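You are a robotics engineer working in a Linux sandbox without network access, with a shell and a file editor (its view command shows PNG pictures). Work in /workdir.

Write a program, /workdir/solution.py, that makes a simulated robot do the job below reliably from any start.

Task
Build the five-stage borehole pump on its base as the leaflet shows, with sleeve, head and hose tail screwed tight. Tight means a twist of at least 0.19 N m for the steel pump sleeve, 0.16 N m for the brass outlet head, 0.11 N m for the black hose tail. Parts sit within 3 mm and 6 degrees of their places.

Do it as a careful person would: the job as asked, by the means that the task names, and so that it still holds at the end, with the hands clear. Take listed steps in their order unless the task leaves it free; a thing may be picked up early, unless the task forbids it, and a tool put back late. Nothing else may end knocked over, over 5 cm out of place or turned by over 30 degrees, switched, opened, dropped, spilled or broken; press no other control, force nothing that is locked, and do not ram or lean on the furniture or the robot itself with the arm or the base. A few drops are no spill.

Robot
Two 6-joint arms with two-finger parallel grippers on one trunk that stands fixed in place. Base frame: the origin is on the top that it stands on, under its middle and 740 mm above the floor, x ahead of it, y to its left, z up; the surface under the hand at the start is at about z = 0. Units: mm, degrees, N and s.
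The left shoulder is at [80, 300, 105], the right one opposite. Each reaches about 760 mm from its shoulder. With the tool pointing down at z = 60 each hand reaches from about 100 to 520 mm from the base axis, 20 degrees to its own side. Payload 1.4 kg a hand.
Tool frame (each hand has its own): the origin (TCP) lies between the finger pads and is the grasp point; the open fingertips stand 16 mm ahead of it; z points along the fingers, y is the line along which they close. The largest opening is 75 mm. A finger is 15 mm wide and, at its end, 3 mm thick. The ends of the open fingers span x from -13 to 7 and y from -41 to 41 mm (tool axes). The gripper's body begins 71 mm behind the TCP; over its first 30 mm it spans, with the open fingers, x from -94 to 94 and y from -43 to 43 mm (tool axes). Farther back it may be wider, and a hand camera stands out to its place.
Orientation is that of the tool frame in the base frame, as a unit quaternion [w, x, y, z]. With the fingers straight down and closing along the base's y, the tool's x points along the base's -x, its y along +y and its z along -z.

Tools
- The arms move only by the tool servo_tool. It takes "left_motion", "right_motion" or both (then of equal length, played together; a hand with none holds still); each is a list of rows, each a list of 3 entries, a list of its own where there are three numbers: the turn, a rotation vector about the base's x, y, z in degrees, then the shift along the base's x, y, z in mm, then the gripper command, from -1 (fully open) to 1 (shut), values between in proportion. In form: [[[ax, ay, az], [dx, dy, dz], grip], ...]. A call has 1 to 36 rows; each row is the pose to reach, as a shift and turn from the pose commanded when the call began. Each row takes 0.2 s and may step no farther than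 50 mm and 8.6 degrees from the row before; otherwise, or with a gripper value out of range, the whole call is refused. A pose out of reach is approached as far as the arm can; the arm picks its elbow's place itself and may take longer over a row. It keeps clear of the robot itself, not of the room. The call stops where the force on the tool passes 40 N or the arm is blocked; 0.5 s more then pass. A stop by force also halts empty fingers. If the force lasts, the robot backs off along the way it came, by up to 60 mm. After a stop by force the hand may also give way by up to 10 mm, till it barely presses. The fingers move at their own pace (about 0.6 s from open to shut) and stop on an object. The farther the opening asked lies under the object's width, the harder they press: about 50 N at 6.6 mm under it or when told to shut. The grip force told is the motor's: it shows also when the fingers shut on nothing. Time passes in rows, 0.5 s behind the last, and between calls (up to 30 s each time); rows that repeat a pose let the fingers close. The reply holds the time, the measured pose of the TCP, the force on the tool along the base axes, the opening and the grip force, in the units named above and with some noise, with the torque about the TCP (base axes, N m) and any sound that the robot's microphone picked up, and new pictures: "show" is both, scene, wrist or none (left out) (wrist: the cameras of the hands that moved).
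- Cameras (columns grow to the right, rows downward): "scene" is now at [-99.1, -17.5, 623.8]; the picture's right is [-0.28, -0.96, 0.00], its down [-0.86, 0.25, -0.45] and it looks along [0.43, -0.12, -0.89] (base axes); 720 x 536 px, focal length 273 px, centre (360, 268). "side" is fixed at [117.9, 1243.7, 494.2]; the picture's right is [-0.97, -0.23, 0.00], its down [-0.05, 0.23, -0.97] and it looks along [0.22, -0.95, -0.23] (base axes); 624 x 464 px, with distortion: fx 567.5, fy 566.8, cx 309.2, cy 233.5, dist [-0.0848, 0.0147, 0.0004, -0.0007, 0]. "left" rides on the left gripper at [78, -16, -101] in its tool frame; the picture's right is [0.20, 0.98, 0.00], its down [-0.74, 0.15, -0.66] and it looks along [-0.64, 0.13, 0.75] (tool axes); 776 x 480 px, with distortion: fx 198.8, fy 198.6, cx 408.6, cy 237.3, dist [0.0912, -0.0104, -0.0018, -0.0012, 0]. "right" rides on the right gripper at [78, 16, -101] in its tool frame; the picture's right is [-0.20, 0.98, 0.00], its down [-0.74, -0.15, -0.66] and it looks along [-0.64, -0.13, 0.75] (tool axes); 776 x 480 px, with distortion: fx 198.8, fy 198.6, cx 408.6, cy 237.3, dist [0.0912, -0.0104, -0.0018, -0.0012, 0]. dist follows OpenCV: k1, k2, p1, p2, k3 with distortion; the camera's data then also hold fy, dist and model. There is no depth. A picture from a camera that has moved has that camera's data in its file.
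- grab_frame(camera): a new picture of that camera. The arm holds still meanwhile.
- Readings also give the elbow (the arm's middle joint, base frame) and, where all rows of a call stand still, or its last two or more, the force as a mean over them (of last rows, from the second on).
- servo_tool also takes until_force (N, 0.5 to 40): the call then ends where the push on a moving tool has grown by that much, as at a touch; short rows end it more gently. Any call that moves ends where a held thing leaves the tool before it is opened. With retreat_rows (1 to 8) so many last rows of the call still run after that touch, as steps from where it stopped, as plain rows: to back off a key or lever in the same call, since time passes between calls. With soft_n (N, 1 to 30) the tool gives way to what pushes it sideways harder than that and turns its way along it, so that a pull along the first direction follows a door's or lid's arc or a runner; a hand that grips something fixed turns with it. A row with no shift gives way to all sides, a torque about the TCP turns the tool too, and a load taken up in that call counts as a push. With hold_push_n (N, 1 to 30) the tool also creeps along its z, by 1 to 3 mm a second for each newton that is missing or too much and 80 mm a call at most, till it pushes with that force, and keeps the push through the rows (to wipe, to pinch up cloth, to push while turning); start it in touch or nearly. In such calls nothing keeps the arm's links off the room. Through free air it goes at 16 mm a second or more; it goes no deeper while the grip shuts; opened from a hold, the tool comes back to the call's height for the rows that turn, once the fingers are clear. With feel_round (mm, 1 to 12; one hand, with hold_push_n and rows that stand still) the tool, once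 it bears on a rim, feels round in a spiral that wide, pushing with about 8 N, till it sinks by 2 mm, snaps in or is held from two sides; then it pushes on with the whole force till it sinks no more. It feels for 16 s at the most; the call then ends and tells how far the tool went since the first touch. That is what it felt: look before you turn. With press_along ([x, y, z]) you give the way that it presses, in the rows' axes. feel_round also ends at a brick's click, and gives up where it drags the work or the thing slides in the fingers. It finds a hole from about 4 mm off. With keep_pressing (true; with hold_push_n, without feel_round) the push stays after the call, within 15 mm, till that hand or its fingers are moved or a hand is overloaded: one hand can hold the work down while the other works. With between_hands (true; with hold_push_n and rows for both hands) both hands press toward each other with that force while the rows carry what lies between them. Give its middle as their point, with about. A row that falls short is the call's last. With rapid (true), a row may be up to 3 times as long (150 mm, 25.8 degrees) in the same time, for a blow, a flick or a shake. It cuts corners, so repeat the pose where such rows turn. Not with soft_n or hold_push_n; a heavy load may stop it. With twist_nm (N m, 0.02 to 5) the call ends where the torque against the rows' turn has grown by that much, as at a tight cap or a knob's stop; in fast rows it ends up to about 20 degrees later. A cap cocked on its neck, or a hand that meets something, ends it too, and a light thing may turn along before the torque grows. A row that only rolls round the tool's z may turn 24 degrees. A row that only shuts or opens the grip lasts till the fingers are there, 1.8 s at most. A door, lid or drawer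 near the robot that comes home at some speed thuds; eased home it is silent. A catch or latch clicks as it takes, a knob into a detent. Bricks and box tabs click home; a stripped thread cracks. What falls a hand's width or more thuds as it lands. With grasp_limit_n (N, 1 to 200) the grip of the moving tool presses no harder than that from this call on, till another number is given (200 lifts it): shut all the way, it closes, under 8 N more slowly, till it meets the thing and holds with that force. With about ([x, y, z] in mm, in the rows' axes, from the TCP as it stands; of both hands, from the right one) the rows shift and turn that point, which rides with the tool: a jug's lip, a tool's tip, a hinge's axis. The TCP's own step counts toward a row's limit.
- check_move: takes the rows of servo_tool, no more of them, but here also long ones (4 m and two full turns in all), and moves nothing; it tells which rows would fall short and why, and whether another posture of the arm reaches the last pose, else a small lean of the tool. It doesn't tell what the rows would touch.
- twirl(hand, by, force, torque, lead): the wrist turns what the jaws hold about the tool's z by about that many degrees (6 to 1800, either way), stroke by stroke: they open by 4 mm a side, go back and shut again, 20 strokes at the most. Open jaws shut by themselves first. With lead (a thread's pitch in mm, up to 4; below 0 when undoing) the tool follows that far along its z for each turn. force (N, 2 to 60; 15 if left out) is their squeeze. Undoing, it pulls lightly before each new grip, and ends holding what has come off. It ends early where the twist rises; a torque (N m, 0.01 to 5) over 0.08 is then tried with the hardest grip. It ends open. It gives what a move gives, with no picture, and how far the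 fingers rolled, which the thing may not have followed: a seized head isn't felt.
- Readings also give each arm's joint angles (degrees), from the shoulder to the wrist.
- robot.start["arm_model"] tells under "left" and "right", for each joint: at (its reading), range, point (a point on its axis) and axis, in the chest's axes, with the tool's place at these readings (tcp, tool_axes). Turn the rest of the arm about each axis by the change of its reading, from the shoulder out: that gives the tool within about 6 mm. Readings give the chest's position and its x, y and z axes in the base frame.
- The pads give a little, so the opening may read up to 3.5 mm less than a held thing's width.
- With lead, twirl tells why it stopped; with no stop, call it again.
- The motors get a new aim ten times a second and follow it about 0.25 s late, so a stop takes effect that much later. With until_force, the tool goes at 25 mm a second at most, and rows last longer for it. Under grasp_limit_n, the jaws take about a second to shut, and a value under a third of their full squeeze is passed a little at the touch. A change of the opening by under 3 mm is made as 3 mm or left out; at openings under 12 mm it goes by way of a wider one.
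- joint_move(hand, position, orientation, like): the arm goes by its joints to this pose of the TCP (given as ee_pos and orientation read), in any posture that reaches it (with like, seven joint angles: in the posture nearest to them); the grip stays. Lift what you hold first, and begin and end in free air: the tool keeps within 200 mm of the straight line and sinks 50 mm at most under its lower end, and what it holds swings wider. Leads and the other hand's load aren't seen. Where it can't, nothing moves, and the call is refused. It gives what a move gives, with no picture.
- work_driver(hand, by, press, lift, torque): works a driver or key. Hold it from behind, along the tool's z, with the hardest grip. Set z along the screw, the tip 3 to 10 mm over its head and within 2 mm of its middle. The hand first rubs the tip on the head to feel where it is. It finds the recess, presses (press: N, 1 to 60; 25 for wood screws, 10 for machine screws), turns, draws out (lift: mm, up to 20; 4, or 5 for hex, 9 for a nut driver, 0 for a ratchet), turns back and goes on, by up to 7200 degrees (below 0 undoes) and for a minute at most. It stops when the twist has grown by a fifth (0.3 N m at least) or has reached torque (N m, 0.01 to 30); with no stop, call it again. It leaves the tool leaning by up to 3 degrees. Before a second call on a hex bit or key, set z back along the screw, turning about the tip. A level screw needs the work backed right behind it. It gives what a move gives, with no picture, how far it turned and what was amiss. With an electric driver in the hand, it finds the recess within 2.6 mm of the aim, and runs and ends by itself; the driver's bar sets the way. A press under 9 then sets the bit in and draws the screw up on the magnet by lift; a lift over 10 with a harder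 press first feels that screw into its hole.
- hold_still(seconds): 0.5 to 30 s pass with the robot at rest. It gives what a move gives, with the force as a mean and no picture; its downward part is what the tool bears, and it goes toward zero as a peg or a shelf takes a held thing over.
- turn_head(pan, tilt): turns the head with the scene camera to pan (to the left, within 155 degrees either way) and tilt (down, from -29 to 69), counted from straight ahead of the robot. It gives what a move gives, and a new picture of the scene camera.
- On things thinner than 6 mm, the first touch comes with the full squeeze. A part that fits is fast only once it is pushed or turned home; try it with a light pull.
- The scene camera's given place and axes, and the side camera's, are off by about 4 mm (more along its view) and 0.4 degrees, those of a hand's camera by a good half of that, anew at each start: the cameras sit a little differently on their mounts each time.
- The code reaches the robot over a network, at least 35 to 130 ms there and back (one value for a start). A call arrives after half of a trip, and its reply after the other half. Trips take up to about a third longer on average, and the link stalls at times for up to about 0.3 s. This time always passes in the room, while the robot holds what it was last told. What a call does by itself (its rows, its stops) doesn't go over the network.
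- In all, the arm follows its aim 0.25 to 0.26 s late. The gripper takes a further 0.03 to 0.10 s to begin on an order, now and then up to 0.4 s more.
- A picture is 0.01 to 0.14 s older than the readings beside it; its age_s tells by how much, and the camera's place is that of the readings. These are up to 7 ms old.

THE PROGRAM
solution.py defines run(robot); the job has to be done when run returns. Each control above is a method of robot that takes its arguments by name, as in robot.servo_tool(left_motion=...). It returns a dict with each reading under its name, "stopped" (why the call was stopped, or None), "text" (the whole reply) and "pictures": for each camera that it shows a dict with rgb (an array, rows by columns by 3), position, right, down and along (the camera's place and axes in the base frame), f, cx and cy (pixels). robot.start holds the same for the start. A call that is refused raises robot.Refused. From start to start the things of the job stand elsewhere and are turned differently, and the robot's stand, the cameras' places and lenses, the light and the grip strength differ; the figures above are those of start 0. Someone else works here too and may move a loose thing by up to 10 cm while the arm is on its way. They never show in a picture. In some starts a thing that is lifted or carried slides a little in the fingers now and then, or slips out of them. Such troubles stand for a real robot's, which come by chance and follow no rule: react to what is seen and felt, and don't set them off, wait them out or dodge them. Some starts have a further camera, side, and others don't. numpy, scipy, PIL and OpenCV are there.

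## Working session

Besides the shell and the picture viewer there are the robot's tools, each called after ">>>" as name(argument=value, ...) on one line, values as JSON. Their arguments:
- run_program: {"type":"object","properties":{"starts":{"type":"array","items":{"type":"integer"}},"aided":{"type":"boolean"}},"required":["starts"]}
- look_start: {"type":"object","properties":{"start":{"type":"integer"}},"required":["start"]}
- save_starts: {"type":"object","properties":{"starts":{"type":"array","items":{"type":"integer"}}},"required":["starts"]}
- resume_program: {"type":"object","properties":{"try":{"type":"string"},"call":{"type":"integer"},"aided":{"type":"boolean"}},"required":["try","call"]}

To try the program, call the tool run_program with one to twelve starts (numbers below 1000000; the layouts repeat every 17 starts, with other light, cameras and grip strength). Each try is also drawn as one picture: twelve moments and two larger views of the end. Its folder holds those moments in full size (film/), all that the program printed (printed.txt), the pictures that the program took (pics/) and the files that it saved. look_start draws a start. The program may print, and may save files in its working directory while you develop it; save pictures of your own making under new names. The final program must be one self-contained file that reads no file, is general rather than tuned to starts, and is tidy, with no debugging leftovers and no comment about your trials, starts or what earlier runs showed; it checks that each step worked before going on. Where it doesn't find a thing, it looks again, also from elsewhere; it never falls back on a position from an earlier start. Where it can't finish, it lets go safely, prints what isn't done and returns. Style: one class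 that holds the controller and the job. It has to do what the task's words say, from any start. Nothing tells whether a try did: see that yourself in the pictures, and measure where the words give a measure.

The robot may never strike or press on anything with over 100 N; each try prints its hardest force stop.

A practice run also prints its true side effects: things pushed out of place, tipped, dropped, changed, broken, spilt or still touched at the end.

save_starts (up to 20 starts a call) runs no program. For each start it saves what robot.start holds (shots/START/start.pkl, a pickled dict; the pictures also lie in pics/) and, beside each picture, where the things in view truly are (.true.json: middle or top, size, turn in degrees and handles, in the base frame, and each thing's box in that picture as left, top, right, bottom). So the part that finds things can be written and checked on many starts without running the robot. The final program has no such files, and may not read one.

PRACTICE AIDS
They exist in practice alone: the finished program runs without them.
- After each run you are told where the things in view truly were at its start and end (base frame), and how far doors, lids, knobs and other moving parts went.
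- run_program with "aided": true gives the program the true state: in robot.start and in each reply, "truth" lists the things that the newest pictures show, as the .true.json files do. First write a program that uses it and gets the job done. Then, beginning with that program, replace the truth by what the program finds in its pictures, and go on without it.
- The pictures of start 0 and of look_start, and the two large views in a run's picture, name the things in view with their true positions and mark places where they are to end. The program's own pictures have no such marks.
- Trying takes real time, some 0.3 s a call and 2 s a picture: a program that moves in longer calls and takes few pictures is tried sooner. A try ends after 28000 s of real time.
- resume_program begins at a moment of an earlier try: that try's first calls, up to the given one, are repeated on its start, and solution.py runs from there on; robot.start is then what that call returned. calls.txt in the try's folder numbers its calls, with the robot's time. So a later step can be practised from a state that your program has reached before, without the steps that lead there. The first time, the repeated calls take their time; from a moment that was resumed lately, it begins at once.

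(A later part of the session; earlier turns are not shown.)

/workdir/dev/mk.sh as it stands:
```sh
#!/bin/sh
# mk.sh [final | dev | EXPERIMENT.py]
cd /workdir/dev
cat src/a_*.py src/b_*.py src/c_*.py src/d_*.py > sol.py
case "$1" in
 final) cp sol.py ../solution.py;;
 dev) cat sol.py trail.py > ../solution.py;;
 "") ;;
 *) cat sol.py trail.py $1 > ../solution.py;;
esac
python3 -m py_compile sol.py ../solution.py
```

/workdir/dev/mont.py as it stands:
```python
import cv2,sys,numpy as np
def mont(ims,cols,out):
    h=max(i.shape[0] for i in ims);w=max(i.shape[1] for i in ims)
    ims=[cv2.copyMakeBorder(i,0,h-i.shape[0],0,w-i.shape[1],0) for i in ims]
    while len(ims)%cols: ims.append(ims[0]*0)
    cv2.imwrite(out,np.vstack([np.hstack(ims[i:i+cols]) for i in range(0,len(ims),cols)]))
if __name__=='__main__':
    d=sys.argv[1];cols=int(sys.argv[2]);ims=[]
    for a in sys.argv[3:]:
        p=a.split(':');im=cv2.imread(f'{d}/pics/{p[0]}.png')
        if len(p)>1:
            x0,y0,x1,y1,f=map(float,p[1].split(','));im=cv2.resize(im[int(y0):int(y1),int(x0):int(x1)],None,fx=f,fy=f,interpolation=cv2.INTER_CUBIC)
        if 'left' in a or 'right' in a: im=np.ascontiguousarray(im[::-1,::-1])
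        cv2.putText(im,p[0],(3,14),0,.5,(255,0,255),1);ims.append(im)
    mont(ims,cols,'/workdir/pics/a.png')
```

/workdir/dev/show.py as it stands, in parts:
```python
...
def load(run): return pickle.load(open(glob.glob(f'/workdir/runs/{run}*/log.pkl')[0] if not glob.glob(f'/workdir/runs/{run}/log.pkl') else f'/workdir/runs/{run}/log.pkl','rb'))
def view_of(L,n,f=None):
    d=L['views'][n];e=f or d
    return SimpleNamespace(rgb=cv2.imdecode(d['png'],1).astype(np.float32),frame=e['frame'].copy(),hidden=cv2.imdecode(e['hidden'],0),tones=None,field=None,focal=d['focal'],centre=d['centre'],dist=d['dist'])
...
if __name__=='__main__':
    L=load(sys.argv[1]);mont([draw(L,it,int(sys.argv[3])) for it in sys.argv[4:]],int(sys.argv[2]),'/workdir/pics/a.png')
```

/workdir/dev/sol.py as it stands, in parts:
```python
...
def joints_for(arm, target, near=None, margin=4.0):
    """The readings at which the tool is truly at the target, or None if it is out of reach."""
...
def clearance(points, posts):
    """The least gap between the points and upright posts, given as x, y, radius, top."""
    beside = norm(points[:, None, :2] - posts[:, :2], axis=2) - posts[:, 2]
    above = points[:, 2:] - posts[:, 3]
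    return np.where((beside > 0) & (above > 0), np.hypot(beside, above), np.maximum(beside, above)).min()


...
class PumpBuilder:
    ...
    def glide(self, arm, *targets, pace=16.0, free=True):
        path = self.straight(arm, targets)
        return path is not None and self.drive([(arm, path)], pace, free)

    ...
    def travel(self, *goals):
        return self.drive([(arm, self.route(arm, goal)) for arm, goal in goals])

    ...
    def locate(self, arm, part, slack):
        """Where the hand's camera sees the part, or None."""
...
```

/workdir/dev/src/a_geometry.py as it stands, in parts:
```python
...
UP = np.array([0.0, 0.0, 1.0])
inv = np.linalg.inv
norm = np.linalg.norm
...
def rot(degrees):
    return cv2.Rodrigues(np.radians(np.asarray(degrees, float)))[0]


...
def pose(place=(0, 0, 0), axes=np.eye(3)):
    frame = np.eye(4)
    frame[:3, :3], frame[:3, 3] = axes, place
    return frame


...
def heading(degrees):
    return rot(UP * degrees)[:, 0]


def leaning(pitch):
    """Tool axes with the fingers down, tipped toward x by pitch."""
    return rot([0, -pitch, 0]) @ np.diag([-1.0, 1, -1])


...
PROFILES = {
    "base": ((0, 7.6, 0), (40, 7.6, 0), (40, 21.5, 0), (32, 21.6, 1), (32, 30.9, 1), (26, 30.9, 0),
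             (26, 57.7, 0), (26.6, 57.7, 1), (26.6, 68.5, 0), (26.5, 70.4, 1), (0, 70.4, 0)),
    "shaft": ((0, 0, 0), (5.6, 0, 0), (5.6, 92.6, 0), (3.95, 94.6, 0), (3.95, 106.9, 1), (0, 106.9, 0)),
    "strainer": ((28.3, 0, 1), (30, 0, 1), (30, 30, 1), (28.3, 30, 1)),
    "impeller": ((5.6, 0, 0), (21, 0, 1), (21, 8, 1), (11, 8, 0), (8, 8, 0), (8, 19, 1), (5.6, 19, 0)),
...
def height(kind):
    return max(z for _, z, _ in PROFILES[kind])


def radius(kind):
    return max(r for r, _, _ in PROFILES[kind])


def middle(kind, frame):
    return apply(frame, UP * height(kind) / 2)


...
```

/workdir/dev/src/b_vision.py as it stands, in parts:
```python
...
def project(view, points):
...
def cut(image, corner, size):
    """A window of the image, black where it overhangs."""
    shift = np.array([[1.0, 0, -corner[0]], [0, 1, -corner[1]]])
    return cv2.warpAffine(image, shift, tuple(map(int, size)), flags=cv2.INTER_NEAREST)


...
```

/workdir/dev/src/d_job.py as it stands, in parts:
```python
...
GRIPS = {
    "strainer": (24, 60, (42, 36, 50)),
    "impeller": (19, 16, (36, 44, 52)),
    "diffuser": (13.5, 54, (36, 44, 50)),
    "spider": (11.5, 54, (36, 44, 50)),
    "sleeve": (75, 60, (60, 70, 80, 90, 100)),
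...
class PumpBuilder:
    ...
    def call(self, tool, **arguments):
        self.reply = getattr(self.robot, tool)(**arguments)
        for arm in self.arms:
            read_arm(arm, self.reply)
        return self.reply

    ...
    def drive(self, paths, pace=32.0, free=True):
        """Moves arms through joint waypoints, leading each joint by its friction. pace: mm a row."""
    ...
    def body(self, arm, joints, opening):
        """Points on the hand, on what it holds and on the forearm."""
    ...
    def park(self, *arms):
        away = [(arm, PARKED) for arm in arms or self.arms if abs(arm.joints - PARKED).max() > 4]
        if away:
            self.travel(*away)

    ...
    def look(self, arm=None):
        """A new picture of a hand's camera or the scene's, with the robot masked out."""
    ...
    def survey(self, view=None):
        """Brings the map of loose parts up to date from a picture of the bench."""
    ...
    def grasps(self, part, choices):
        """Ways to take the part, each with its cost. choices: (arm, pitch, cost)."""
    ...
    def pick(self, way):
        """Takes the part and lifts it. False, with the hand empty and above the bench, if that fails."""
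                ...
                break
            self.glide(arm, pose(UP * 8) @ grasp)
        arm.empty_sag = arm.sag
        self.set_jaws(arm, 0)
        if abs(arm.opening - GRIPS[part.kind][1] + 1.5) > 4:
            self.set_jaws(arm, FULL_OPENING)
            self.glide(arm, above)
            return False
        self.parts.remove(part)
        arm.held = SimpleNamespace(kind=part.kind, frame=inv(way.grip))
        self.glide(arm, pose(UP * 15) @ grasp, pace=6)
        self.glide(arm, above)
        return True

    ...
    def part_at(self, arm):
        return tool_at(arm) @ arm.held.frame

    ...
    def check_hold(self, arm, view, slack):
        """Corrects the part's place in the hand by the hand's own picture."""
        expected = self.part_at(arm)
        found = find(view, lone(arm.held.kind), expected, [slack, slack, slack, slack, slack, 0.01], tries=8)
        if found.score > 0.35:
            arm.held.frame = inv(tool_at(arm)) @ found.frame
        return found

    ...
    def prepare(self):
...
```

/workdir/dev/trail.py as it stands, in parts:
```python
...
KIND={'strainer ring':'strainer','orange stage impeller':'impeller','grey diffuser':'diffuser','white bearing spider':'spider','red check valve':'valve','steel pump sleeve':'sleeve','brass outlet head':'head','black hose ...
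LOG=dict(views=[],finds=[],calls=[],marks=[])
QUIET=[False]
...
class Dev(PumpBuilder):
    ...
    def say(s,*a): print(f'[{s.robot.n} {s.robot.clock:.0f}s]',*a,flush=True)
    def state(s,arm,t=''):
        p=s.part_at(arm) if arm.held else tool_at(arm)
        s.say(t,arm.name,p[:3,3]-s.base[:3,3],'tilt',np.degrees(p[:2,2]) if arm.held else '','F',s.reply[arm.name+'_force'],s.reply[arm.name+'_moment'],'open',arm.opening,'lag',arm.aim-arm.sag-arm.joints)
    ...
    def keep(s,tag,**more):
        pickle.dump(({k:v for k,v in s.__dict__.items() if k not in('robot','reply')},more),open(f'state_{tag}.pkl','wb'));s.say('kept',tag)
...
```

View /workdir/start0/pics/000_scene.png

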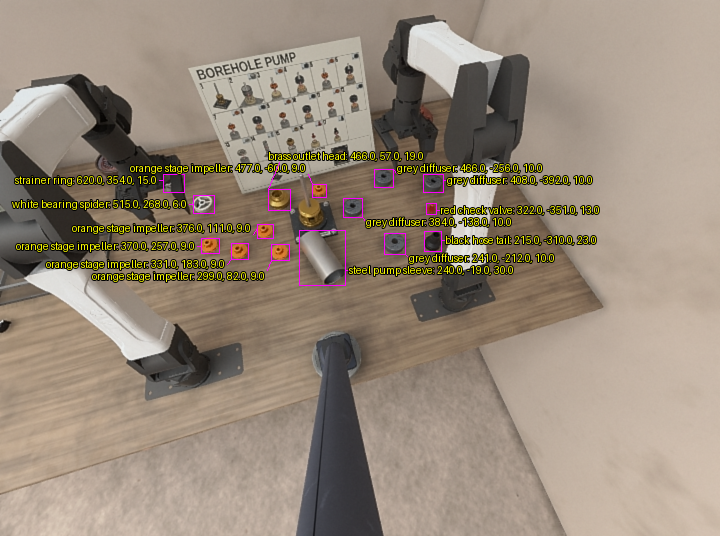

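```bash
cd /workdir/dev; python3 - <<'E'
import re
p='src/d_job.py';s=open(p).read()
s=s.replace("self.parts.remove(part)","self.parts = [other for other in self.parts if other is not part]")
open(p,'w').write(s)
E
cat > x2.py <<'E'
import os
def experiment(s):
    no=int(os.getcwd().split('start')[-1])
    kind={0:'strainer',1:'impeller',2:'diffuser',3:'spider',5:'sleeve',6:'head',7:'valve',8:'tail'}[no]
    s.jpg=0
    s.prepare();s.keep('prep')
    s.survey()
    ways=[w for part in s.parts if part.kind==kind for w in s.grasps(part,[(a,p,6*r) for a in s.arms for r,p in enumerate(GRIPS[kind][2])])]
    w=min(ways,key=lambda w:w.cost);a=w.arm;s.say(kind,a.name,w.pitch,w.cost,w.part.frame[:3,3],w.part.lie)
    ok=s.pick(w);s.state(a,f'picked {ok}')
    if not ok: return
    s.check_hold(a,s.look(a),2.5)
    s.park(a)
    sg=1 if a.name=='left' else -1
    s.call('turn_head',pan=45*sg,tilt=35);v=s.look();C=v.frame[:3,3];ax=v.frame[:3,2]
    rng=np.random.default_rng(0);opts=[]
    far={'sleeve':125,'impeller':65,'valve':55,'tail':75}.get(kind,80)
    for _ in range(4000):
        R=Rotation.random(random_state=rng).as_matrix()
        P=pose(C+ax*far,R)@pose(-UP*height(kind)/2)
        T=P@inv(a.held.frame)
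        if T[:3,2]@ax>0.25: continue
        q=joints_for(a,T)
        if q is None: continue
        B=s.body(a,q,a.opening)
        if norm(B-C,axis=1).min()<50 or clearance(B,np.array([(C[0]-25,C[1],25,640)]))<25: continue
        opts.append((np.degrees(np.arcsin(-(R[:,2]@ax))),abs(T[:3,1]@ax),q,T))
    s.say(len(opts))
    back=lambda T: joints_for(a,pose(ax*70)@T)
    for el in (85,50,20,0,-25,-55,-85):
        o=[x for x in opts if back(x[3]) is not None]
        e,_,q,T=min(o,key=lambda x:abs(x[0]-el)+25*x[1])
        s.drive([(a,[back(T),q])]);s.call('hold_still',seconds=0.5)
        v=s.look();LOG['marks'].append(dict(view=v.no,kind=kind,frame=s.part_at(a),el=e));s.say(el,e,v.no)
        s.drive([(a,[back(T)])])
E
./mk.sh x2.py
```

```text
(no output)
```

>>> run_program(starts=[0,1,2,3,5,6,7,8], aided=true)

```text
start 0: the program ran to its end; ended at 149 s after 73 calls; force stops 0; side effects: bore strainer is still touched; picture: runs/009_start0/film.png
truly, at the start (base frame, mm): strainer ring middle [620.0, 354.0, 15.0], turned -159.0 degrees; orange stage impeller middle [477.0, -60.0, 9.0], turned 16.0 degrees; grey diffuser middle [241.0, -212.0, 10.0], turned -24.0 degrees; orange stage impeller middle [331.0, 183.0, 9.0], turned 170.0 degrees; grey diffuser middle [384.0, -138.0, 10.0], turned -103.0 degrees; orange stage impeller middle [370.0, 257.0, 9.0], turned 167.0 degrees; grey diffuser middle [352.0, -476.0, 10.0], turned 175.0 degrees; orange stage impeller middle [376.0, 111.0, 9.0], turned -81.0 degrees; grey diffuser middle [408.0, -392.0, 10.0], turned -75.0 degrees; orange stage impeller middle [299.0, 82.0, 9.0], turned -155.0 degrees; grey diffuser middle [466.0, -256.0, 10.0], turned 17.0 degrees; white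 bearing spider middle [515.0, 268.0, 6.0], turned -93.0 degrees; red check valve middle [322.0, -351.0, 13.0], turned -140.0 degrees; steel pump sleeve middle [240.0, -19.0, 30.0], turned -163.0 degrees; brass outlet head middle [466.0, 57.0, 19.0], turned -85.0 degrees; black hose tail middle [215.0, -310.0, 23.0], turned -154.0 degrees
truly, at the end (base frame, mm): strainer ring middle [-23.0, 148.0, 571.0], turned 159.0 degrees; orange stage impeller middle [477.0, -60.0, 9.0], turned 16.0 degrees; grey diffuser middle [241.0, -212.0, 10.0], turned -24.0 degrees; orange stage impeller middle [331.0, 183.0, 9.0], turned 170.0 degrees; grey diffuser middle [384.0, -138.0, 10.0], turned -103.0 degrees; orange stage impeller middle [370.0, 257.0, 9.0], turned 167.0 degrees; grey diffuser middle [352.0, -476.0, 10.0], turned 175.0 degrees; orange stage impeller middle [376.0, 111.0, 9.0], turned -81.0 degrees; grey diffuser middle [408.0, -392.0, 10.0], turned -75.0 degrees; orange stage impeller middle [299.0, 82.0, 9.0], turned -155.0 degrees; grey diffuser middle [466.0, -256.0, 10.0], turned 17.0 degrees; white bearing spider middle [515.0, 268.0, 6.0], turned -93.0 degrees; red check valve middle [322.0, -351.0, 13.0], turned -140.0 degrees; steel pump sleeve middle [240.0, -19.0, 30.0], turned -163.0 degrees; brass outlet head middle [466.0, 57.0, 19.0], turned -85.0 degrees; black hose tail middle [215.0, -310.0, 23.0], turned -154.0 degrees

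start 1: the program ran to its end; ended at 154 s after 75 calls; force stops 0; side effects: bore impeller2 is still touched; picture: runs/009_start1/film.png
truly, at the start (base frame, mm): strainer ring middle [464.0, 290.0, 15.0], turned -83.0 degrees; orange stage impeller middle [485.0, 35.0, 9.0], turned -45.0 degrees; grey diffuser middle [232.0, -266.0, 10.0], turned -111.0 degrees; orange stage impeller middle [370.0, 104.0, 9.0], turned 154.0 degrees; grey diffuser middle [175.0, -23.0, 10.0], turned -11.0 degrees; orange stage impeller middle [302.0, -108.0, 9.0], turned 78.0 degrees; grey diffuser middle [498.0, -317.0, 10.0], turned -125.0 degrees; orange stage impeller middle [485.0, 123.0, 9.0], turned -124.0 degrees; grey diffuser middle [272.0, 20.0, 10.0], turned 105.0 degrees; orange stage impeller middle [484.0, 394.0, 9.0], turned 130.0 degrees; grey diffuser middle [479.0, -51.0, 10.0], turned -15.0 degrees; white bearing spider middle [354.0, 201.0, 6.0], turned -171.0 degrees; red check valve middle [185.0, -118.0, 13.0], turned -46.0 degrees; steel pump sleeve middle [359.0, 363.0, 30.0], turned 35.0 degrees; brass outlet head middle [436.0, -198.0, 19.0], turned 67.0 degrees; black hose tail middle [422.0, -280.0, 23.0], turned 93.0 degrees
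truly, at the end (base frame, mm): strainer ring middle [464.0, 290.0, 15.0], turned -83.0 degrees; orange stage impeller middle [485.0, 35.0, 9.0], turned -45.0 degrees; grey diffuser middle [232.0, -266.0, 10.0], turned -111.0 degrees; orange stage impeller middle [370.0, 104.0, 9.0], turned 154.0 degrees; grey diffuser middle [175.0, -23.0, 10.0], turned -11.0 degrees; orange stage impeller middle [-45.0, -167.0, 588.0], turned -131.0 degrees; grey diffuser middle [498.0, -317.0, 10.0], turned -125.0 degrees; orange stage impeller middle [485.0, 123.0, 9.0], turned -124.0 degrees; grey diffuser middle [272.0, 20.0, 10.0], turned 105.0 degrees; orange stage impeller middle [484.0, 394.0, 9.0], turned 130.0 degrees; grey diffuser middle [479.0, -51.0, 10.0], turned -15.0 degrees; white bearing spider middle [354.0, 201.0, 6.0], turned -171.0 degrees; red check valve middle [185.0, -118.0, 13.0], turned -46.0 degrees; steel pump sleeve middle [359.0, 363.0, 30.0], turned 35.0 degrees; brass outlet head middle [436.0, -198.0, 19.0], turned 67.0 degrees; black hose tail middle [422.0, -280.0, 23.0], turned 93.0 degrees

start 2: the program ran to its end; ended at 162 s after 78 calls; force stops 0; side effects: bore diffuser4 is still touched; picture: runs/009_start2/film.png
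truly, at the start (base frame, mm): strainer ring middle [576.0, 360.0, 15.0], turned 161.0 degrees; orange stage impeller middle [291.0, 51.0, 9.0], turned 86.0 degrees; grey diffuser middle [133.0, -34.0, 10.0], turned 129.0 degrees; orange stage impeller middle [239.0, 161.0, 9.0], turned -136.0 degrees; grey diffuser middle [220.0, 22.0, 10.0], turned 4.0 degrees; orange stage impeller middle [447.0, 434.0, 9.0], turned -129.0 degrees; grey diffuser middle [269.0, -322.0, 10.0], turned -27.0 degrees; orange stage impeller middle [165.0, 228.0, 9.0], turned -177.0 degrees; grey diffuser middle [401.0, -176.0, 10.0], turned -44.0 degrees; orange stage impeller middle [355.0, 341.0, 9.0], turned 2.0 degrees; grey diffuser middle [467.0, -441.0, 10.0], turned -140.0 degrees; white bearing spider middle [438.0, 235.0, 6.0], turned -152.0 degrees; red check valve middle [345.0, -99.0, 13.0], turned 158.0 degrees; steel pump sleeve middle [456.0, 92.0, 30.0], turned 29.0 degrees; brass outlet head middle [498.0, -126.0, 19.0], turned -112.0 degrees; black hose tail middle [492.0, -233.0, 23.0], turned -129.0 degrees
truly, at the end (base frame, mm): strainer ring middle [576.0, 360.0, 15.0], turned 161.0 degrees; orange stage impeller middle [291.0, 51.0, 9.0], turned 86.0 degrees; grey diffuser middle [133.0, -34.0, 10.0], turned 129.0 degrees; orange stage impeller middle [239.0, 161.0, 9.0], turned -136.0 degrees; grey diffuser middle [220.0, 22.0, 10.0], turned 4.0 degrees; orange stage impeller middle [447.0, 434.0, 9.0], turned -129.0 degrees; grey diffuser middle [269.0, -322.0, 10.0], turned -27.0 degrees; orange stage impeller middle [165.0, 228.0, 9.0], turned -177.0 degrees; grey diffuser middle [401.0, -176.0, 10.0], turned -44.0 degrees; orange stage impeller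 middle [355.0, 341.0, 9.0], turned 2.0 degrees; grey diffuser middle [-10.0, -156.0, 574.0], turned 100.0 degrees; white bearing spider middle [438.0, 235.0, 6.0], turned -152.0 degrees; red check valve middle [345.0, -99.0, 13.0], turned 158.0 degrees; steel pump sleeve middle [456.0, 92.0, 30.0], turned 29.0 degrees; brass outlet head middle [498.0, -126.0, 19.0], turned -112.0 degrees; black hose tail middle [492.0, -233.0, 23.0], turned -129.0 degrees

start 3: the program ran to its end; ended at 148 s after 71 calls; force stops 0; side effects: bore spider is still touched; picture: runs/009_start3/film.png
truly, at the start (base frame, mm): strainer ring middle [345.0, 435.0, 15.0], turned -51.0 degrees; orange stage impeller middle [180.0, 3.0, 9.0], turned 101.0 degrees; grey diffuser middle [480.0, -197.0, 10.0], turned 80.0 degrees; orange stage impeller middle [274.0, 155.0, 9.0], turned -3.0 degrees; grey diffuser middle [384.0, -242.0, 10.0], turned -163.0 degrees; orange stage impeller middle [515.0, 158.0, 9.0], turned 142.0 degrees; grey diffuser middle [223.0, -110.0, 10.0], turned -56.0 degrees; orange stage impeller middle [523.0, 239.0, 9.0], turned -172.0 degrees; grey diffuser middle [482.0, -464.0, 10.0], turned 4.0 degrees; orange stage impeller middle [490.0, 65.0, 9.0], turned 157.0 degrees; grey diffuser middle [510.0, -314.0, 10.0], turned -106.0 degrees; white bearing spider middle [620.0, 324.0, 6.0], turned 96.0 degrees; red check valve middle [347.0, -316.0, 13.0], turned -41.0 degrees; steel pump sleeve middle [323.0, 277.0, 30.0], turned -140.0 degrees; brass outlet head middle [479.0, -89.0, 19.0], turned 168.0 degrees; black hose tail middle [259.0, -405.0, 23.0], turned -79.0 degrees
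truly, at the end (base frame, mm): strainer ring middle [345.0, 435.0, 15.0], turned -51.0 degrees; orange stage impeller middle [180.0, 3.0, 9.0], turned 101.0 degrees; grey diffuser middle [480.0, -197.0, 10.0], turned 80.0 degrees; orange stage impeller middle [274.0, 155.0, 9.0], turned -3.0 degrees; grey diffuser middle [384.0, -242.0, 10.0], turned -163.0 degrees; orange stage impeller middle [515.0, 158.0, 9.0], turned 142.0 degrees; grey diffuser middle [223.0, -110.0, 10.0], turned -56.0 degrees; orange stage impeller middle [523.0, 239.0, 9.0], turned -172.0 degrees; grey diffuser middle [482.0, -464.0, 10.0], turned 4.0 degrees; orange stage impeller middle [490.0, 65.0, 9.0], turned 157.0 degrees; grey diffuser middle [510.0, -314.0, 10.0], turned -106.0 degrees; white bearing spider middle [-29.0, 164.0, 571.0], turned -39.0 degrees; red check valve middle [347.0, -316.0, 13.0], turned -41.0 degrees; steel pump sleeve middle [323.0, 277.0, 30.0], turned -140.0 degrees; brass outlet head middle [479.0, -89.0, 19.0], turned 168.0 degrees; black hose tail middle [259.0, -405.0, 23.0], turned -79.0 degrees

start 5: the program ran to its end; ended at 82 s after 34 calls; force stops 0; side effects: none; picture: runs/009_start5/film.png
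truly, at the start (base frame, mm): strainer ring middle [392.0, 376.0, 15.0], turned 9.0 degrees; orange stage impeller middle [211.0, 98.0, 9.0], turned -139.0 degrees; grey diffuser middle [253.0, -229.0, 10.0], turned -60.0 degrees; orange stage impeller middle [65.0, 126.0, 9.0], turned -40.0 degrees; grey diffuser middle [393.0, -108.0, 10.0], turned -83.0 degrees; orange stage impeller middle [249.0, -130.0, 9.0], turned -7.0 degrees; grey diffuser middle [279.0, -1.0, 10.0], turned -52.0 degrees; orange stage impeller middle [277.0, 180.0, 9.0], turned -39.0 degrees; grey diffuser middle [358.0, -235.0, 10.0], turned -156.0 degrees; orange stage impeller middle [360.0, 187.0, 9.0], turned -165.0 degrees; grey diffuser middle [464.0, -439.0, 10.0], turned 8.0 degrees; white bearing spider middle [379.0, 73.0, 6.0], turned 6.0 degrees; red check valve middle [483.0, -145.0, 13.0], turned -86.0 degrees; steel pump sleeve middle [463.0, 19.0, 30.0], turned 90.0 degrees; brass outlet head middle [453.0, 161.0, 19.0], turned 164.0 degrees; black hose tail middle [168.0, -153.0, 23.0], turned -12.0 degrees
truly, at the end (base frame, mm): strainer ring middle [392.0, 376.0, 15.0], turned 9.0 degrees; orange stage impeller middle [211.0, 98.0, 9.0], turned -139.0 degrees; grey diffuser middle [253.0, -229.0, 10.0], turned -60.0 degrees; orange stage impeller middle [65.0, 126.0, 9.0], turned -40.0 degrees; grey diffuser middle [393.0, -108.0, 10.0], turned -83.0 degrees; orange stage impeller middle [249.0, -130.0, 9.0], turned -7.0 degrees; grey diffuser middle [279.0, -1.0, 10.0], turned -52.0 degrees; orange stage impeller middle [277.0, 180.0, 9.0], turned -39.0 degrees; grey diffuser middle [358.0, -235.0, 10.0], turned -156.0 degrees; orange stage impeller middle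 [360.0, 187.0, 9.0], turned -165.0 degrees; grey diffuser middle [464.0, -439.0, 10.0], turned 8.0 degrees; white bearing spider middle [379.0, 73.0, 6.0], turned 6.0 degrees; red check valve middle [483.0, -145.0, 13.0], turned -86.0 degrees; steel pump sleeve middle [463.0, 19.0, 30.0], turned 90.0 degrees; brass outlet head middle [453.0, 161.0, 19.0], turned 164.0 degrees; black hose tail middle [168.0, -153.0, 23.0], turned -12.0 degrees

start 6: the program ran to its end; ended at 78 s after 34 calls; force stops 0; side effects: none; picture: runs/009_start6/film.png
truly, at the start (base frame, mm): strainer ring middle [505.0, 234.0, 15.0], turned 92.0 degrees; orange stage impeller middle [425.0, 181.0, 9.0], turned 169.0 degrees; grey diffuser middle [142.0, -190.0, 10.0], turned 176.0 degrees; orange stage impeller middle [392.0, 275.0, 9.0], turned 174.0 degrees; grey diffuser middle [372.0, -285.0, 10.0], turned -152.0 degrees; orange stage impeller middle [519.0, -144.0, 9.0], turned 62.0 degrees; grey diffuser middle [247.0, -90.0, 10.0], turned -58.0 degrees; orange stage impeller middle [500.0, 8.0, 9.0], turned -127.0 degrees; grey diffuser middle [332.0, -486.0, 10.0], turned 158.0 degrees; orange stage impeller middle [322.0, 332.0, 9.0], turned 52.0 degrees; grey diffuser middle [207.0, -272.0, 10.0], turned 5.0 degrees; white bearing spider middle [128.0, -40.0, 6.0], turned 113.0 degrees; red check valve middle [325.0, -375.0, 13.0], turned -155.0 degrees; steel pump sleeve middle [163.0, 170.0, 30.0], turned -122.0 degrees; brass outlet head middle [345.0, -176.0, 19.0], turned -147.0 degrees; black hose tail middle [457.0, -229.0, 23.0], turned 8.0 degrees
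truly, at the end (base frame, mm): strainer ring middle [505.0, 234.0, 15.0], turned 92.0 degrees; orange stage impeller middle [425.0, 181.0, 9.0], turned 169.0 degrees; grey diffuser middle [142.0, -190.0, 10.0], turned 176.0 degrees; orange stage impeller middle [392.0, 275.0, 9.0], turned 174.0 degrees; grey diffuser middle [372.0, -285.0, 10.0], turned -152.0 degrees; orange stage impeller middle [519.0, -144.0, 9.0], turned 62.0 degrees; grey diffuser middle [247.0, -90.0, 10.0], turned -58.0 degrees; orange stage impeller middle [500.0, 8.0, 9.0], turned -127.0 degrees; grey diffuser middle [332.0, -486.0, 10.0], turned 158.0 degrees; orange stage impeller middle [322.0, 332.0, 9.0], turned 52.0 degrees; grey diffuser middle [207.0, -272.0, 10.0], turned 5.0 degrees; white bearing spider middle [128.0, -40.0, 6.0], turned 113.0 degrees; red check valve middle [325.0, -375.0, 13.0], turned -155.0 degrees; steel pump sleeve middle [163.0, 170.0, 30.0], turned -122.0 degrees; brass outlet head middle [248.0, -181.0, 19.0], turned -148.0 degrees; black hose tail middle [457.0, -229.0, 23.0], turned 8.0 degrees

start 7: the program ran to its end; ended at 94 s after 43 calls; force stops 0; side effects: bore valve is still touched; picture: runs/009_start7/film.png
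truly, at the start (base frame, mm): strainer ring middle [365.0, 261.0, 15.0], turned -34.0 degrees; orange stage impeller middle [332.0, 140.0, 9.0], turned 7.0 degrees; grey diffuser middle [194.0, -76.0, 10.0], turned 73.0 degrees; orange stage impeller middle [164.0, 181.0, 9.0], turned 42.0 degrees; grey diffuser middle [205.0, 63.0, 10.0], turned 47.0 degrees; orange stage impeller middle [365.0, 60.0, 9.0], turned -170.0 degrees; grey diffuser middle [333.0, -249.0, 10.0], turned 26.0 degrees; orange stage impeller middle [459.0, 177.0, 9.0], turned -86.0 degrees; grey diffuser middle [207.0, -229.0, 10.0], turned -165.0 degrees; orange stage impeller middle [370.0, 361.0, 9.0], turned -35.0 degrees; grey diffuser middle [426.0, -157.0, 10.0], turned -147.0 degrees; white bearing spider middle [196.0, 269.0, 6.0], turned 21.0 degrees; red check valve middle [422.0, -310.0, 13.0], turned -142.0 degrees; steel pump sleeve middle [465.0, 19.0, 30.0], turned -69.0 degrees; brass outlet head middle [673.0, -295.0, 19.0], turned -102.0 degrees; black hose tail middle [387.0, -464.0, 23.0], turned 124.0 degrees
truly, at the end (base frame, mm): strainer ring middle [365.0, 261.0, 15.0], turned -34.0 degrees; orange stage impeller middle [332.0, 140.0, 9.0], turned 7.0 degrees; grey diffuser middle [194.0, -76.0, 10.0], turned 73.0 degrees; orange stage impeller middle [164.0, 181.0, 9.0], turned 42.0 degrees; grey diffuser middle [205.0, 63.0, 10.0], turned 47.0 degrees; orange stage impeller middle [365.0, 60.0, 9.0], turned -170.0 degrees; grey diffuser middle [333.0, -249.0, 10.0], turned 26.0 degrees; orange stage impeller middle [459.0, 177.0, 9.0], turned -86.0 degrees; grey diffuser middle [207.0, -229.0, 10.0], turned -165.0 degrees; orange stage impeller middle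 [370.0, 361.0, 9.0], turned -35.0 degrees; grey diffuser middle [426.0, -157.0, 10.0], turned -147.0 degrees; white bearing spider middle [196.0, 269.0, 6.0], turned 21.0 degrees; red check valve middle [266.0, -351.0, 352.0], turned -151.0 degrees; steel pump sleeve middle [465.0, 19.0, 30.0], turned -69.0 degrees; brass outlet head middle [673.0, -295.0, 19.0], turned -102.0 degrees; black hose tail middle [387.0, -464.0, 23.0], turned 124.0 degrees

start 8: the program ran to its end; ended at 143 s after 73 calls; force stops 0; side effects: bore tail is still touched; picture: runs/009_start8/film.png
truly, at the start (base frame, mm): strainer ring middle [211.0, 340.0, 15.0], turned -90.0 degrees; orange stage impeller middle [342.0, -165.0, 9.0], turned -31.0 degrees; grey diffuser middle [242.0, 132.0, 10.0], turned 103.0 degrees; orange stage impeller middle [252.0, -112.0, 9.0], turned -167.0 degrees; grey diffuser middle [439.0, -388.0, 10.0], turned 63.0 degrees; orange stage impeller middle [575.0, 315.0, 9.0], turned 64.0 degrees; grey diffuser middle [198.0, 32.0, 10.0], turned 115.0 degrees; orange stage impeller middle [335.0, 215.0, 9.0], turned 107.0 degrees; grey diffuser middle [345.0, -248.0, 10.0], turned 4.0 degrees; orange stage impeller middle [292.0, 281.0, 9.0], turned -5.0 degrees; grey diffuser middle [237.0, -341.0, 10.0], turned 164.0 degrees; white bearing spider middle [437.0, 226.0, 6.0], turned -87.0 degrees; red check valve middle [539.0, -31.0, 13.0], turned 103.0 degrees; steel pump sleeve middle [418.0, 75.0, 30.0], turned -15.0 degrees; brass outlet head middle [465.0, -81.0, 19.0], turned 176.0 degrees; black hose tail middle [472.0, -191.0, 23.0], turned 105.0 degrees
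truly, at the end (base frame, mm): strainer ring middle [211.0, 340.0, 15.0], turned -90.0 degrees; orange stage impeller middle [342.0, -165.0, 9.0], turned -31.0 degrees; grey diffuser middle [242.0, 132.0, 10.0], turned 103.0 degrees; orange stage impeller middle [252.0, -112.0, 9.0], turned -167.0 degrees; grey diffuser middle [439.0, -388.0, 10.0], turned 63.0 degrees; orange stage impeller middle [575.0, 315.0, 9.0], turned 64.0 degrees; grey diffuser middle [198.0, 32.0, 10.0], turned 115.0 degrees; orange stage impeller middle [335.0, 215.0, 9.0], turned 107.0 degrees; grey diffuser middle [345.0, -248.0, 10.0], turned 4.0 degrees; orange stage impeller middle [292.0, 281.0, 9.0], turned -5.0 degrees; grey diffuser middle [237.0, -341.0, 10.0], turned 164.0 degrees; white bearing spider middle [452.0, 248.0, 6.0], turned -86.0 degrees; red check valve middle [539.0, -31.0, 13.0], turned 103.0 degrees; steel pump sleeve middle [453.0, 160.0, 30.0], turned 54.0 degrees; brass outlet head middle [465.0, -81.0, 19.0], turned 176.0 degrees; black hose tail middle [-26.0, -159.0, 577.0], turned -97.0 degrees
```

```bash
cd /workdir/dev; for n in 5 6 7 8; do echo == $n; tail -n 7 ../runs/009_start$n/out.txt | cut -c1-170; done
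cat > t22.py <<'E'
from show import *
import sys
ims=[]
for n in sys.argv[2:]:
    L=load(n)
    for m in L['marks']:
        v=view_of(L,m['view']);c=middle(m['kind'],m['frame']);px=project(v,c).astype(int)
        h=int(sys.argv[1])
        im=cut(v.rgb,px-h,(2*h,2*h));im=np.clip(255*(im/255)**.75,0,255).astype(np.uint8)[...,::-1]
        ims.append(cv2.resize(im,(270,270),interpolation=cv2.INTER_AREA))
mont(ims,7,'/workdir/pics/a.png')
E
python3 t22.py 150 009_start0 009_start1 009_start2 009_start3 009_start8
```

```text
== 5
   find 14 v 13 right shaft 0.76 [-0.08 -1.03 -0.1  -0.16  0.14  0.37]
   find 15 v 14 right shaft 0.78 [-1.15 -1.27 -1.98 -0.49  0.17  0.02]
[31 73s] kept prep
[32 73s] sleeve left 60 15.309402316526434 [483.17 518.9   30.  ] 90
   find 16 v 16 left sleeve 0.4 [ 24.09  31.84 -14.64   0.06   0.     0.16]
[34 82s] picked False left [116.89 588.73  99.03] tilt  F [-1.8, -0.2, -0.8] [-0.02, -0.02, 0.01] open 75.2 lag [-0.56  1.02 -0.97 -0.99  0.67 -0.54]
real 130 cpu 31
== 6
   find 14 v 13 right shaft 0.76 [ 0.62 -1.72 -0.18 -0.16  0.13 -0.03]
   find 15 v 14 right shaft 0.8 [-0.38 -0.62 -1.2  -0.24  0.2   0.13]
[31 71s] kept prep
[32 71s] head right 42 9.221219219493584 [ 345.12 -181.38    0.  ] up
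   find 16 v 16 right head 0.11 [ 1.97 -2.22  1.   -0.18 -0.24 -0.  ]
[34 78s] picked False right [ -28.91 -111.22   68.93] tilt  F [-0.4, -0.4, 0.3] [-0.01, 0.03, -0.02] open 75.1 lag [ 0.53  1.02  1.23 -1.17 -0.78 -0.64]
real 129 cpu 30
== 7
         ~~~~~~~~~~^^^
  File "solution.py", line 1203, in experiment
    e,_,q,T=min(o,key=lambda x:abs(x[0]-el)+25*x[1])
            ~~~^^^^^^^^^^^^^^^^^^^^^^^^^^^^^^^^^^^^^
ValueError: min() iterable argument is empty

real 163 cpu 39
== 8
[52 117s] 50 -79.4353490810152 21
[56 122s] 20 -79.4353490810152 22
[60 127s] 0 -79.4353490810152 23
[64 131s] -25 -79.4353490810152 24
[68 136s] -55 -79.4353490810152 25
[72 141s] -85 -79.4353490810152 26
real 209 cpu 39
```

View /workdir/pics/a.png

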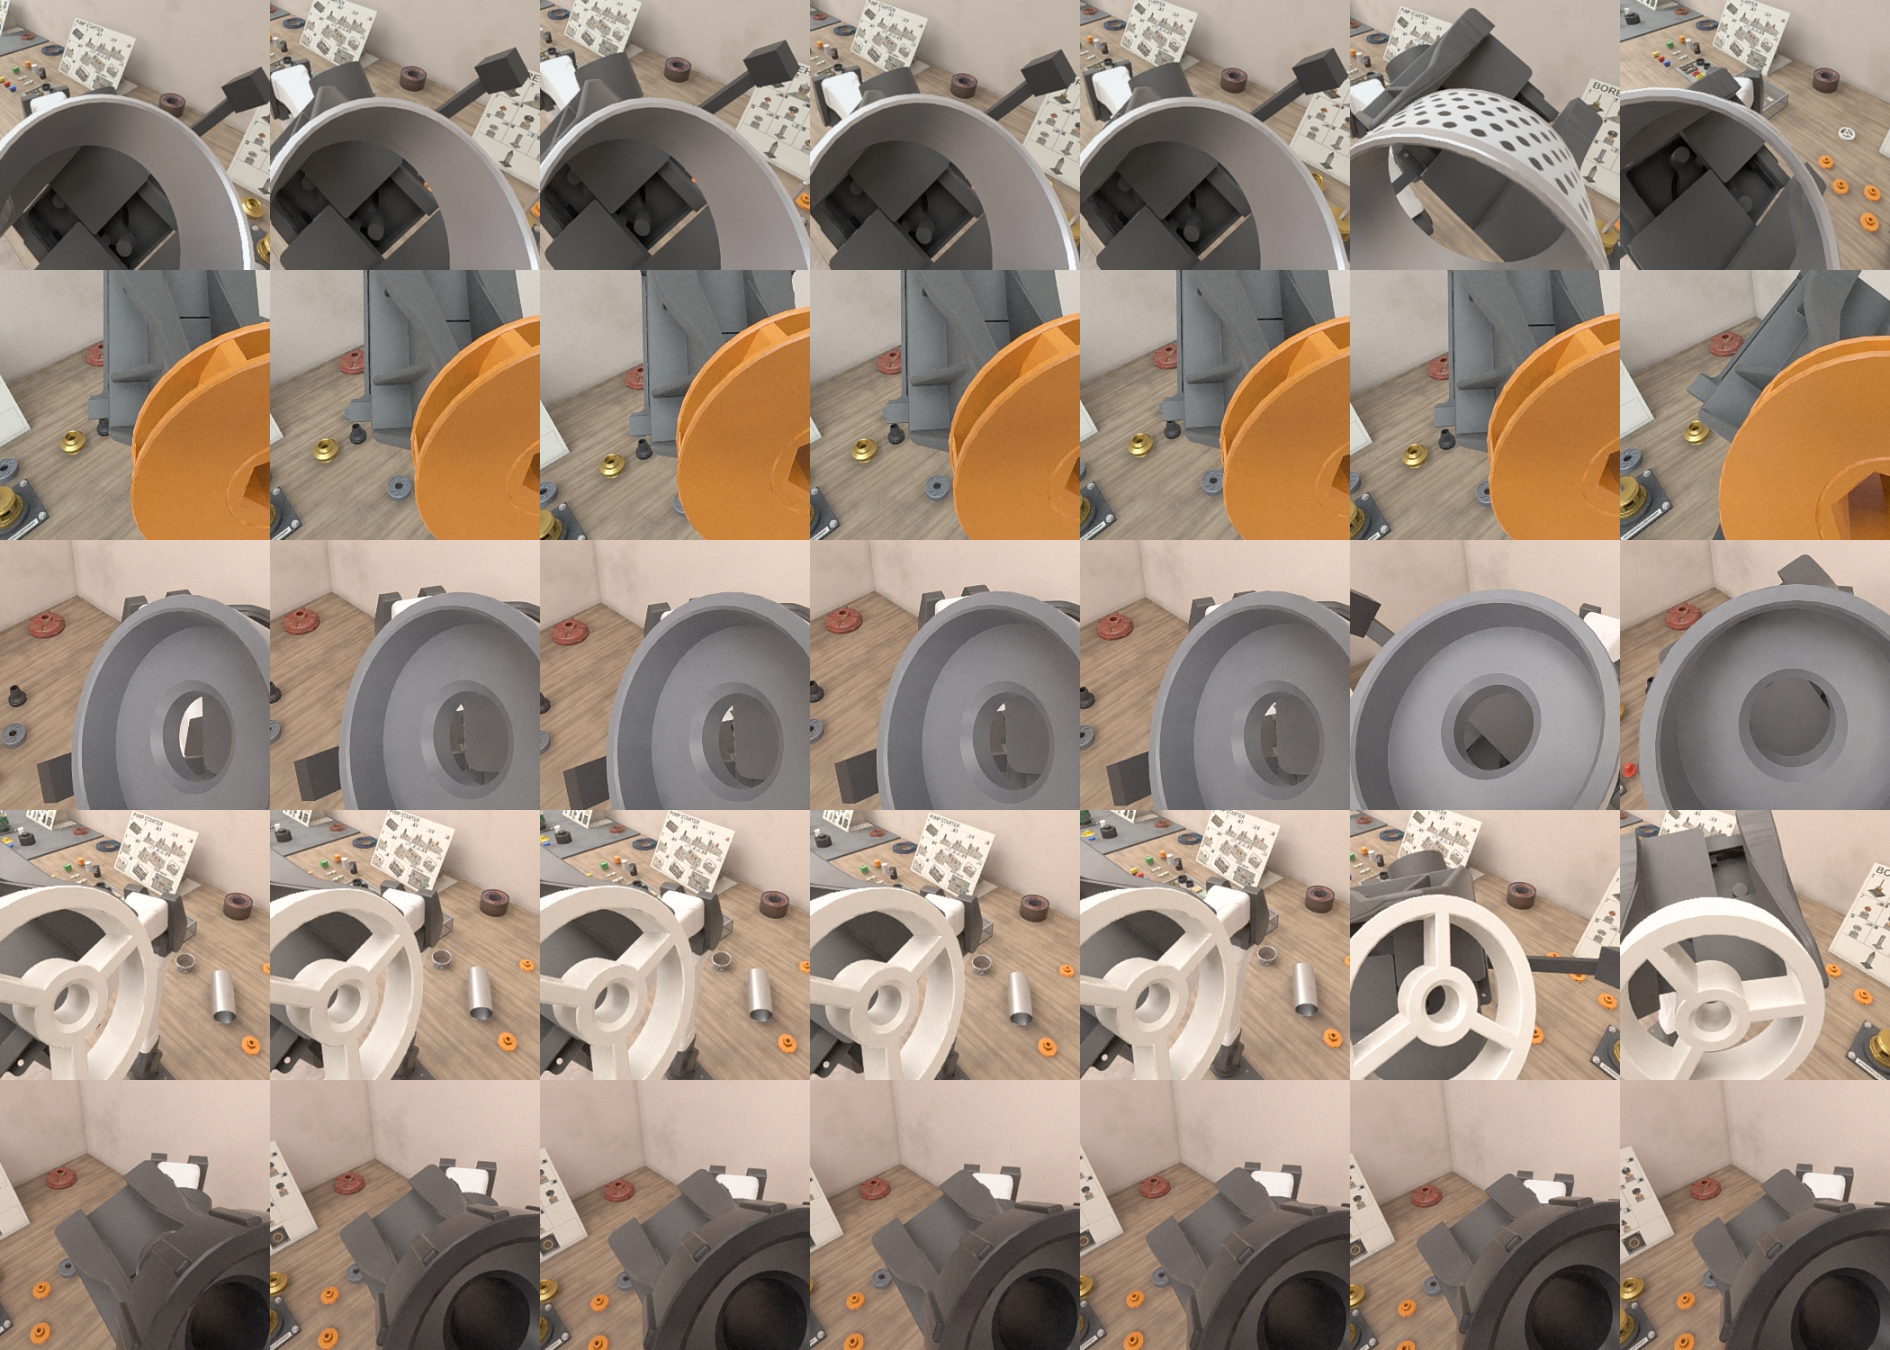

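```bash
cd /workdir/dev; cat > x3.py <<'E'
import os
def experiment(s):
    s.jpg=0;QUIET[0]=True
    s.prepare();s.keep('prep')
    for kind in PROFILES:
        if kind in('base','shaft'): continue
        s.park();s.survey()
        T=[t for t in s.robot.truth if KIND.get(t['name'])==kind]
        P=[p for p in s.parts if p.kind==kind and min(norm(middle(kind,p.frame)[:2]-t['centre'][:2]) for t in T)<35]
        if not P: s.say('none',kind);continue
        posts=s.posts()
        for el,far in ((30,120),(12,radius(kind)+42),(35,radius(kind)+45),(60,radius(kind)+55)):
            opts=[]
            for p in P:
                c=middle(kind,p.frame)
                for a in s.arms:
                    for az in range(0,360,15):
                        for pitch in (0,15,30,45,60):
                            if abs(90-el-(pitch+40))>24: continue
                            R=rot(UP*az)@leaning(pitch)
                            cam=c-far*(heading(az)*np.cos(np.radians(el))-UP*np.sin(np.radians(el)))
                            Tt=pose(cam-R@a.mount[:3,3],R);q=joints_for(a,Tt)
                            if q is None: continue
                            hi=joints_for(a,pose(UP*70)@Tt,q)
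                            if hi is None: continue
                            B=s.body(a,q,75);r=min(clearance(B,posts),B[:,2].min())
                            if r>7: opts.append((min(r,14)-abs(q[4]-90)/20+pitch/20,p,a,Tt,hi))
            if not opts: s.say('no view',kind,el);continue
            _,p,a,Tt,hi=max(opts,key=lambda o:o[0]);P=[p]
            s.park(s.arms[a is s.arms[0]]);s.travel((a,hi));s.glide(a,Tt)
            seen=s.locate(a,p,8 if far==120 else 4)
            if seen is not None: p.frame=seen;posts=s.posts()
            LOG['marks'].append(dict(view=len(LOG['views'])-1,kind=kind,frame=p.frame,el=el,lie=p.lie));s.say(kind,el,seen is not None,p.frame[:3,3])
            s.glide(a,pose(UP*70)@Tt)
E
./mk.sh x3.py; python3 - <<'E'
import cv2
im=cv2.imread('/workdir/runs/009_start8/film.png');print(im.shape)
cv2.imwrite('/workdir/pics/a.png',cv2.resize(im,None,fx=.75,fy=.75,interpolation=cv2.INTER_AREA))
E
```

```text
(1000, 1280, 3)
```

View /workdir/pics/a.png

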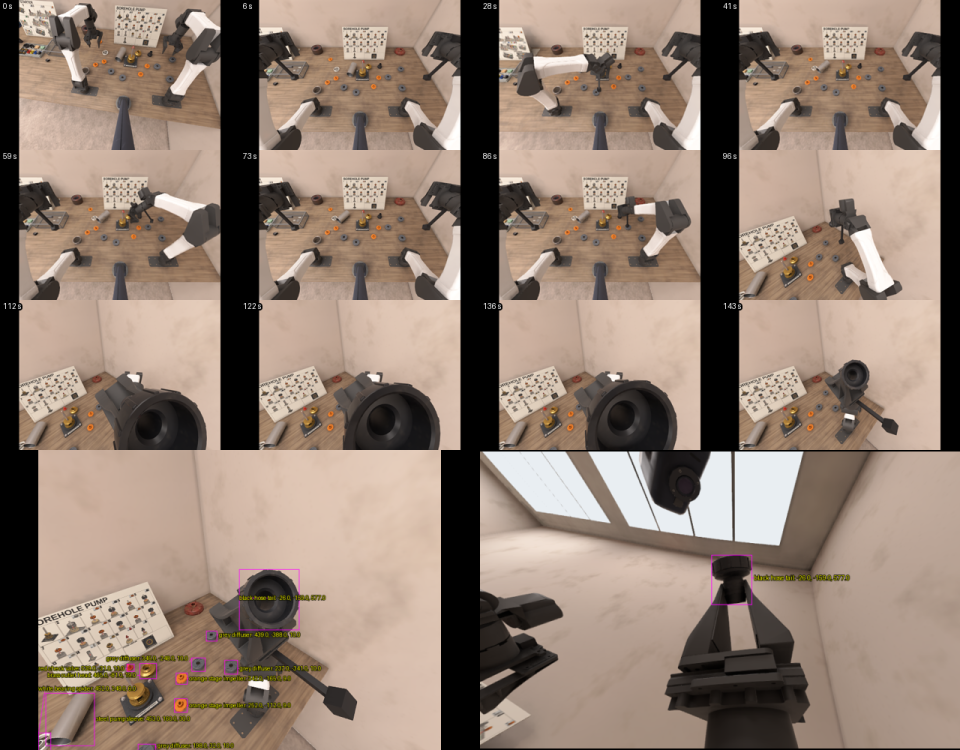

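>>> run_program(starts=[4,9], aided=true)

```text
start 4: the program ran to its end; ended at 138 s after 53 calls; force stops 0; side effects: none; picture: runs/010_start4/film.png
truly, at the start (base frame, mm): strainer ring middle [409.0, 316.0, 15.0], turned -162.0 degrees; orange stage impeller middle [578.0, 189.0, 9.0], turned -116.0 degrees; grey diffuser middle [217.0, -202.0, 10.0], turned 84.0 degrees; orange stage impeller middle [180.0, 165.0, 9.0], turned 54.0 degrees; grey diffuser middle [273.0, -349.0, 10.0], turned 25.0 degrees; orange stage impeller middle [296.0, 116.0, 9.0], turned 118.0 degrees; grey diffuser middle [414.0, -220.0, 10.0], turned 155.0 degrees; orange stage impeller middle [374.0, 198.0, 9.0], turned -33.0 degrees; grey diffuser middle [473.0, -93.0, 10.0], turned 120.0 degrees; orange stage impeller middle [407.0, 126.0, 9.0], turned 164.0 degrees; grey diffuser middle [408.0, -475.0, 10.0], turned 143.0 degrees; white bearing spider middle [285.0, -21.0, 6.0], turned -96.0 degrees; red check valve middle [162.0, -434.0, 13.0], turned 41.0 degrees; steel pump sleeve middle [398.0, 28.0, 64.0], turned -76.0 degrees; brass outlet head middle [444.0, -318.0, 19.0], turned 27.0 degrees; black hose tail middle [497.0, -464.0, 23.0], turned -48.0 degrees
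truly, at the end (base frame, mm): strainer ring middle [409.0, 316.0, 15.0], turned -162.0 degrees; orange stage impeller middle [578.0, 189.0, 9.0], turned -116.0 degrees; grey diffuser middle [217.0, -202.0, 10.0], turned 84.0 degrees; orange stage impeller middle [180.0, 165.0, 9.0], turned 54.0 degrees; grey diffuser middle [273.0, -349.0, 10.0], turned 25.0 degrees; orange stage impeller middle [296.0, 116.0, 9.0], turned 118.0 degrees; grey diffuser middle [414.0, -220.0, 10.0], turned 155.0 degrees; orange stage impeller middle [374.0, 198.0, 9.0], turned -33.0 degrees; grey diffuser middle [473.0, -93.0, 10.0], turned 120.0 degrees; orange stage impeller middle [407.0, 126.0, 9.0], turned 164.0 degrees; grey diffuser middle [408.0, -475.0, 10.0], turned 143.0 degrees; white bearing spider middle [285.0, -21.0, 6.0], turned -96.0 degrees; red check valve middle [162.0, -434.0, 13.0], turned 41.0 degrees; steel pump sleeve middle [398.0, 28.0, 64.0], turned -76.0 degrees; brass outlet head middle [444.0, -318.0, 19.0], turned 27.0 degrees; black hose tail middle [497.0, -464.0, 23.0], turned -48.0 degrees

start 9: the program ran to its end; ended at 157 s after 58 calls; force stops 0; side effects: none; picture: runs/010_start9/film.png
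truly, at the start (base frame, mm): strainer ring middle [618.0, 269.0, 15.0], turned -60.0 degrees; orange stage impeller middle [477.0, -48.0, 9.0], turned -66.0 degrees; grey diffuser middle [262.0, -165.0, 10.0], turned 61.0 degrees; orange stage impeller middle [274.0, 169.0, 9.0], turned 164.0 degrees; grey diffuser middle [557.0, -349.0, 10.0], turned 153.0 degrees; orange stage impeller middle [495.0, 91.0, 9.0], turned -87.0 degrees; grey diffuser middle [455.0, -160.0, 10.0], turned -43.0 degrees; orange stage impeller middle [310.0, 361.0, 9.0], turned 9.0 degrees; grey diffuser middle [301.0, -307.0, 10.0], turned -82.0 degrees; orange stage impeller middle [325.0, 275.0, 9.0], turned -96.0 degrees; grey diffuser middle [505.0, -441.0, 10.0], turned 35.0 degrees; white bearing spider middle [452.0, 226.0, 6.0], turned 90.0 degrees; red check valve middle [371.0, -261.0, 13.0], turned 129.0 degrees; steel pump sleeve middle [185.0, -8.0, 30.0], turned -44.0 degrees; brass outlet head middle [188.0, -254.0, 19.0], turned -101.0 degrees; black hose tail middle [478.0, -330.0, 23.0], turned 11.0 degrees
truly, at the end (base frame, mm): strainer ring middle [618.0, 269.0, 15.0], turned -60.0 degrees; orange stage impeller middle [477.0, -48.0, 9.0], turned -66.0 degrees; grey diffuser middle [262.0, -165.0, 10.0], turned 61.0 degrees; orange stage impeller middle [274.0, 169.0, 9.0], turned 164.0 degrees; grey diffuser middle [557.0, -349.0, 10.0], turned 153.0 degrees; orange stage impeller middle [495.0, 91.0, 9.0], turned -87.0 degrees; grey diffuser middle [455.0, -160.0, 10.0], turned -43.0 degrees; orange stage impeller middle [310.0, 361.0, 9.0], turned 9.0 degrees; grey diffuser middle [301.0, -307.0, 10.0], turned -82.0 degrees; orange stage impeller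 middle [325.0, 275.0, 9.0], turned -96.0 degrees; grey diffuser middle [505.0, -441.0, 10.0], turned 35.0 degrees; white bearing spider middle [452.0, 226.0, 6.0], turned 90.0 degrees; red check valve middle [402.0, -323.0, 13.0], turned 129.0 degrees; steel pump sleeve middle [185.0, -8.0, 30.0], turned -44.0 degrees; brass outlet head middle [188.0, -254.0, 19.0], turned -101.0 degrees; black hose tail middle [478.0, -330.0, 23.0], turned 11.0 degrees
```

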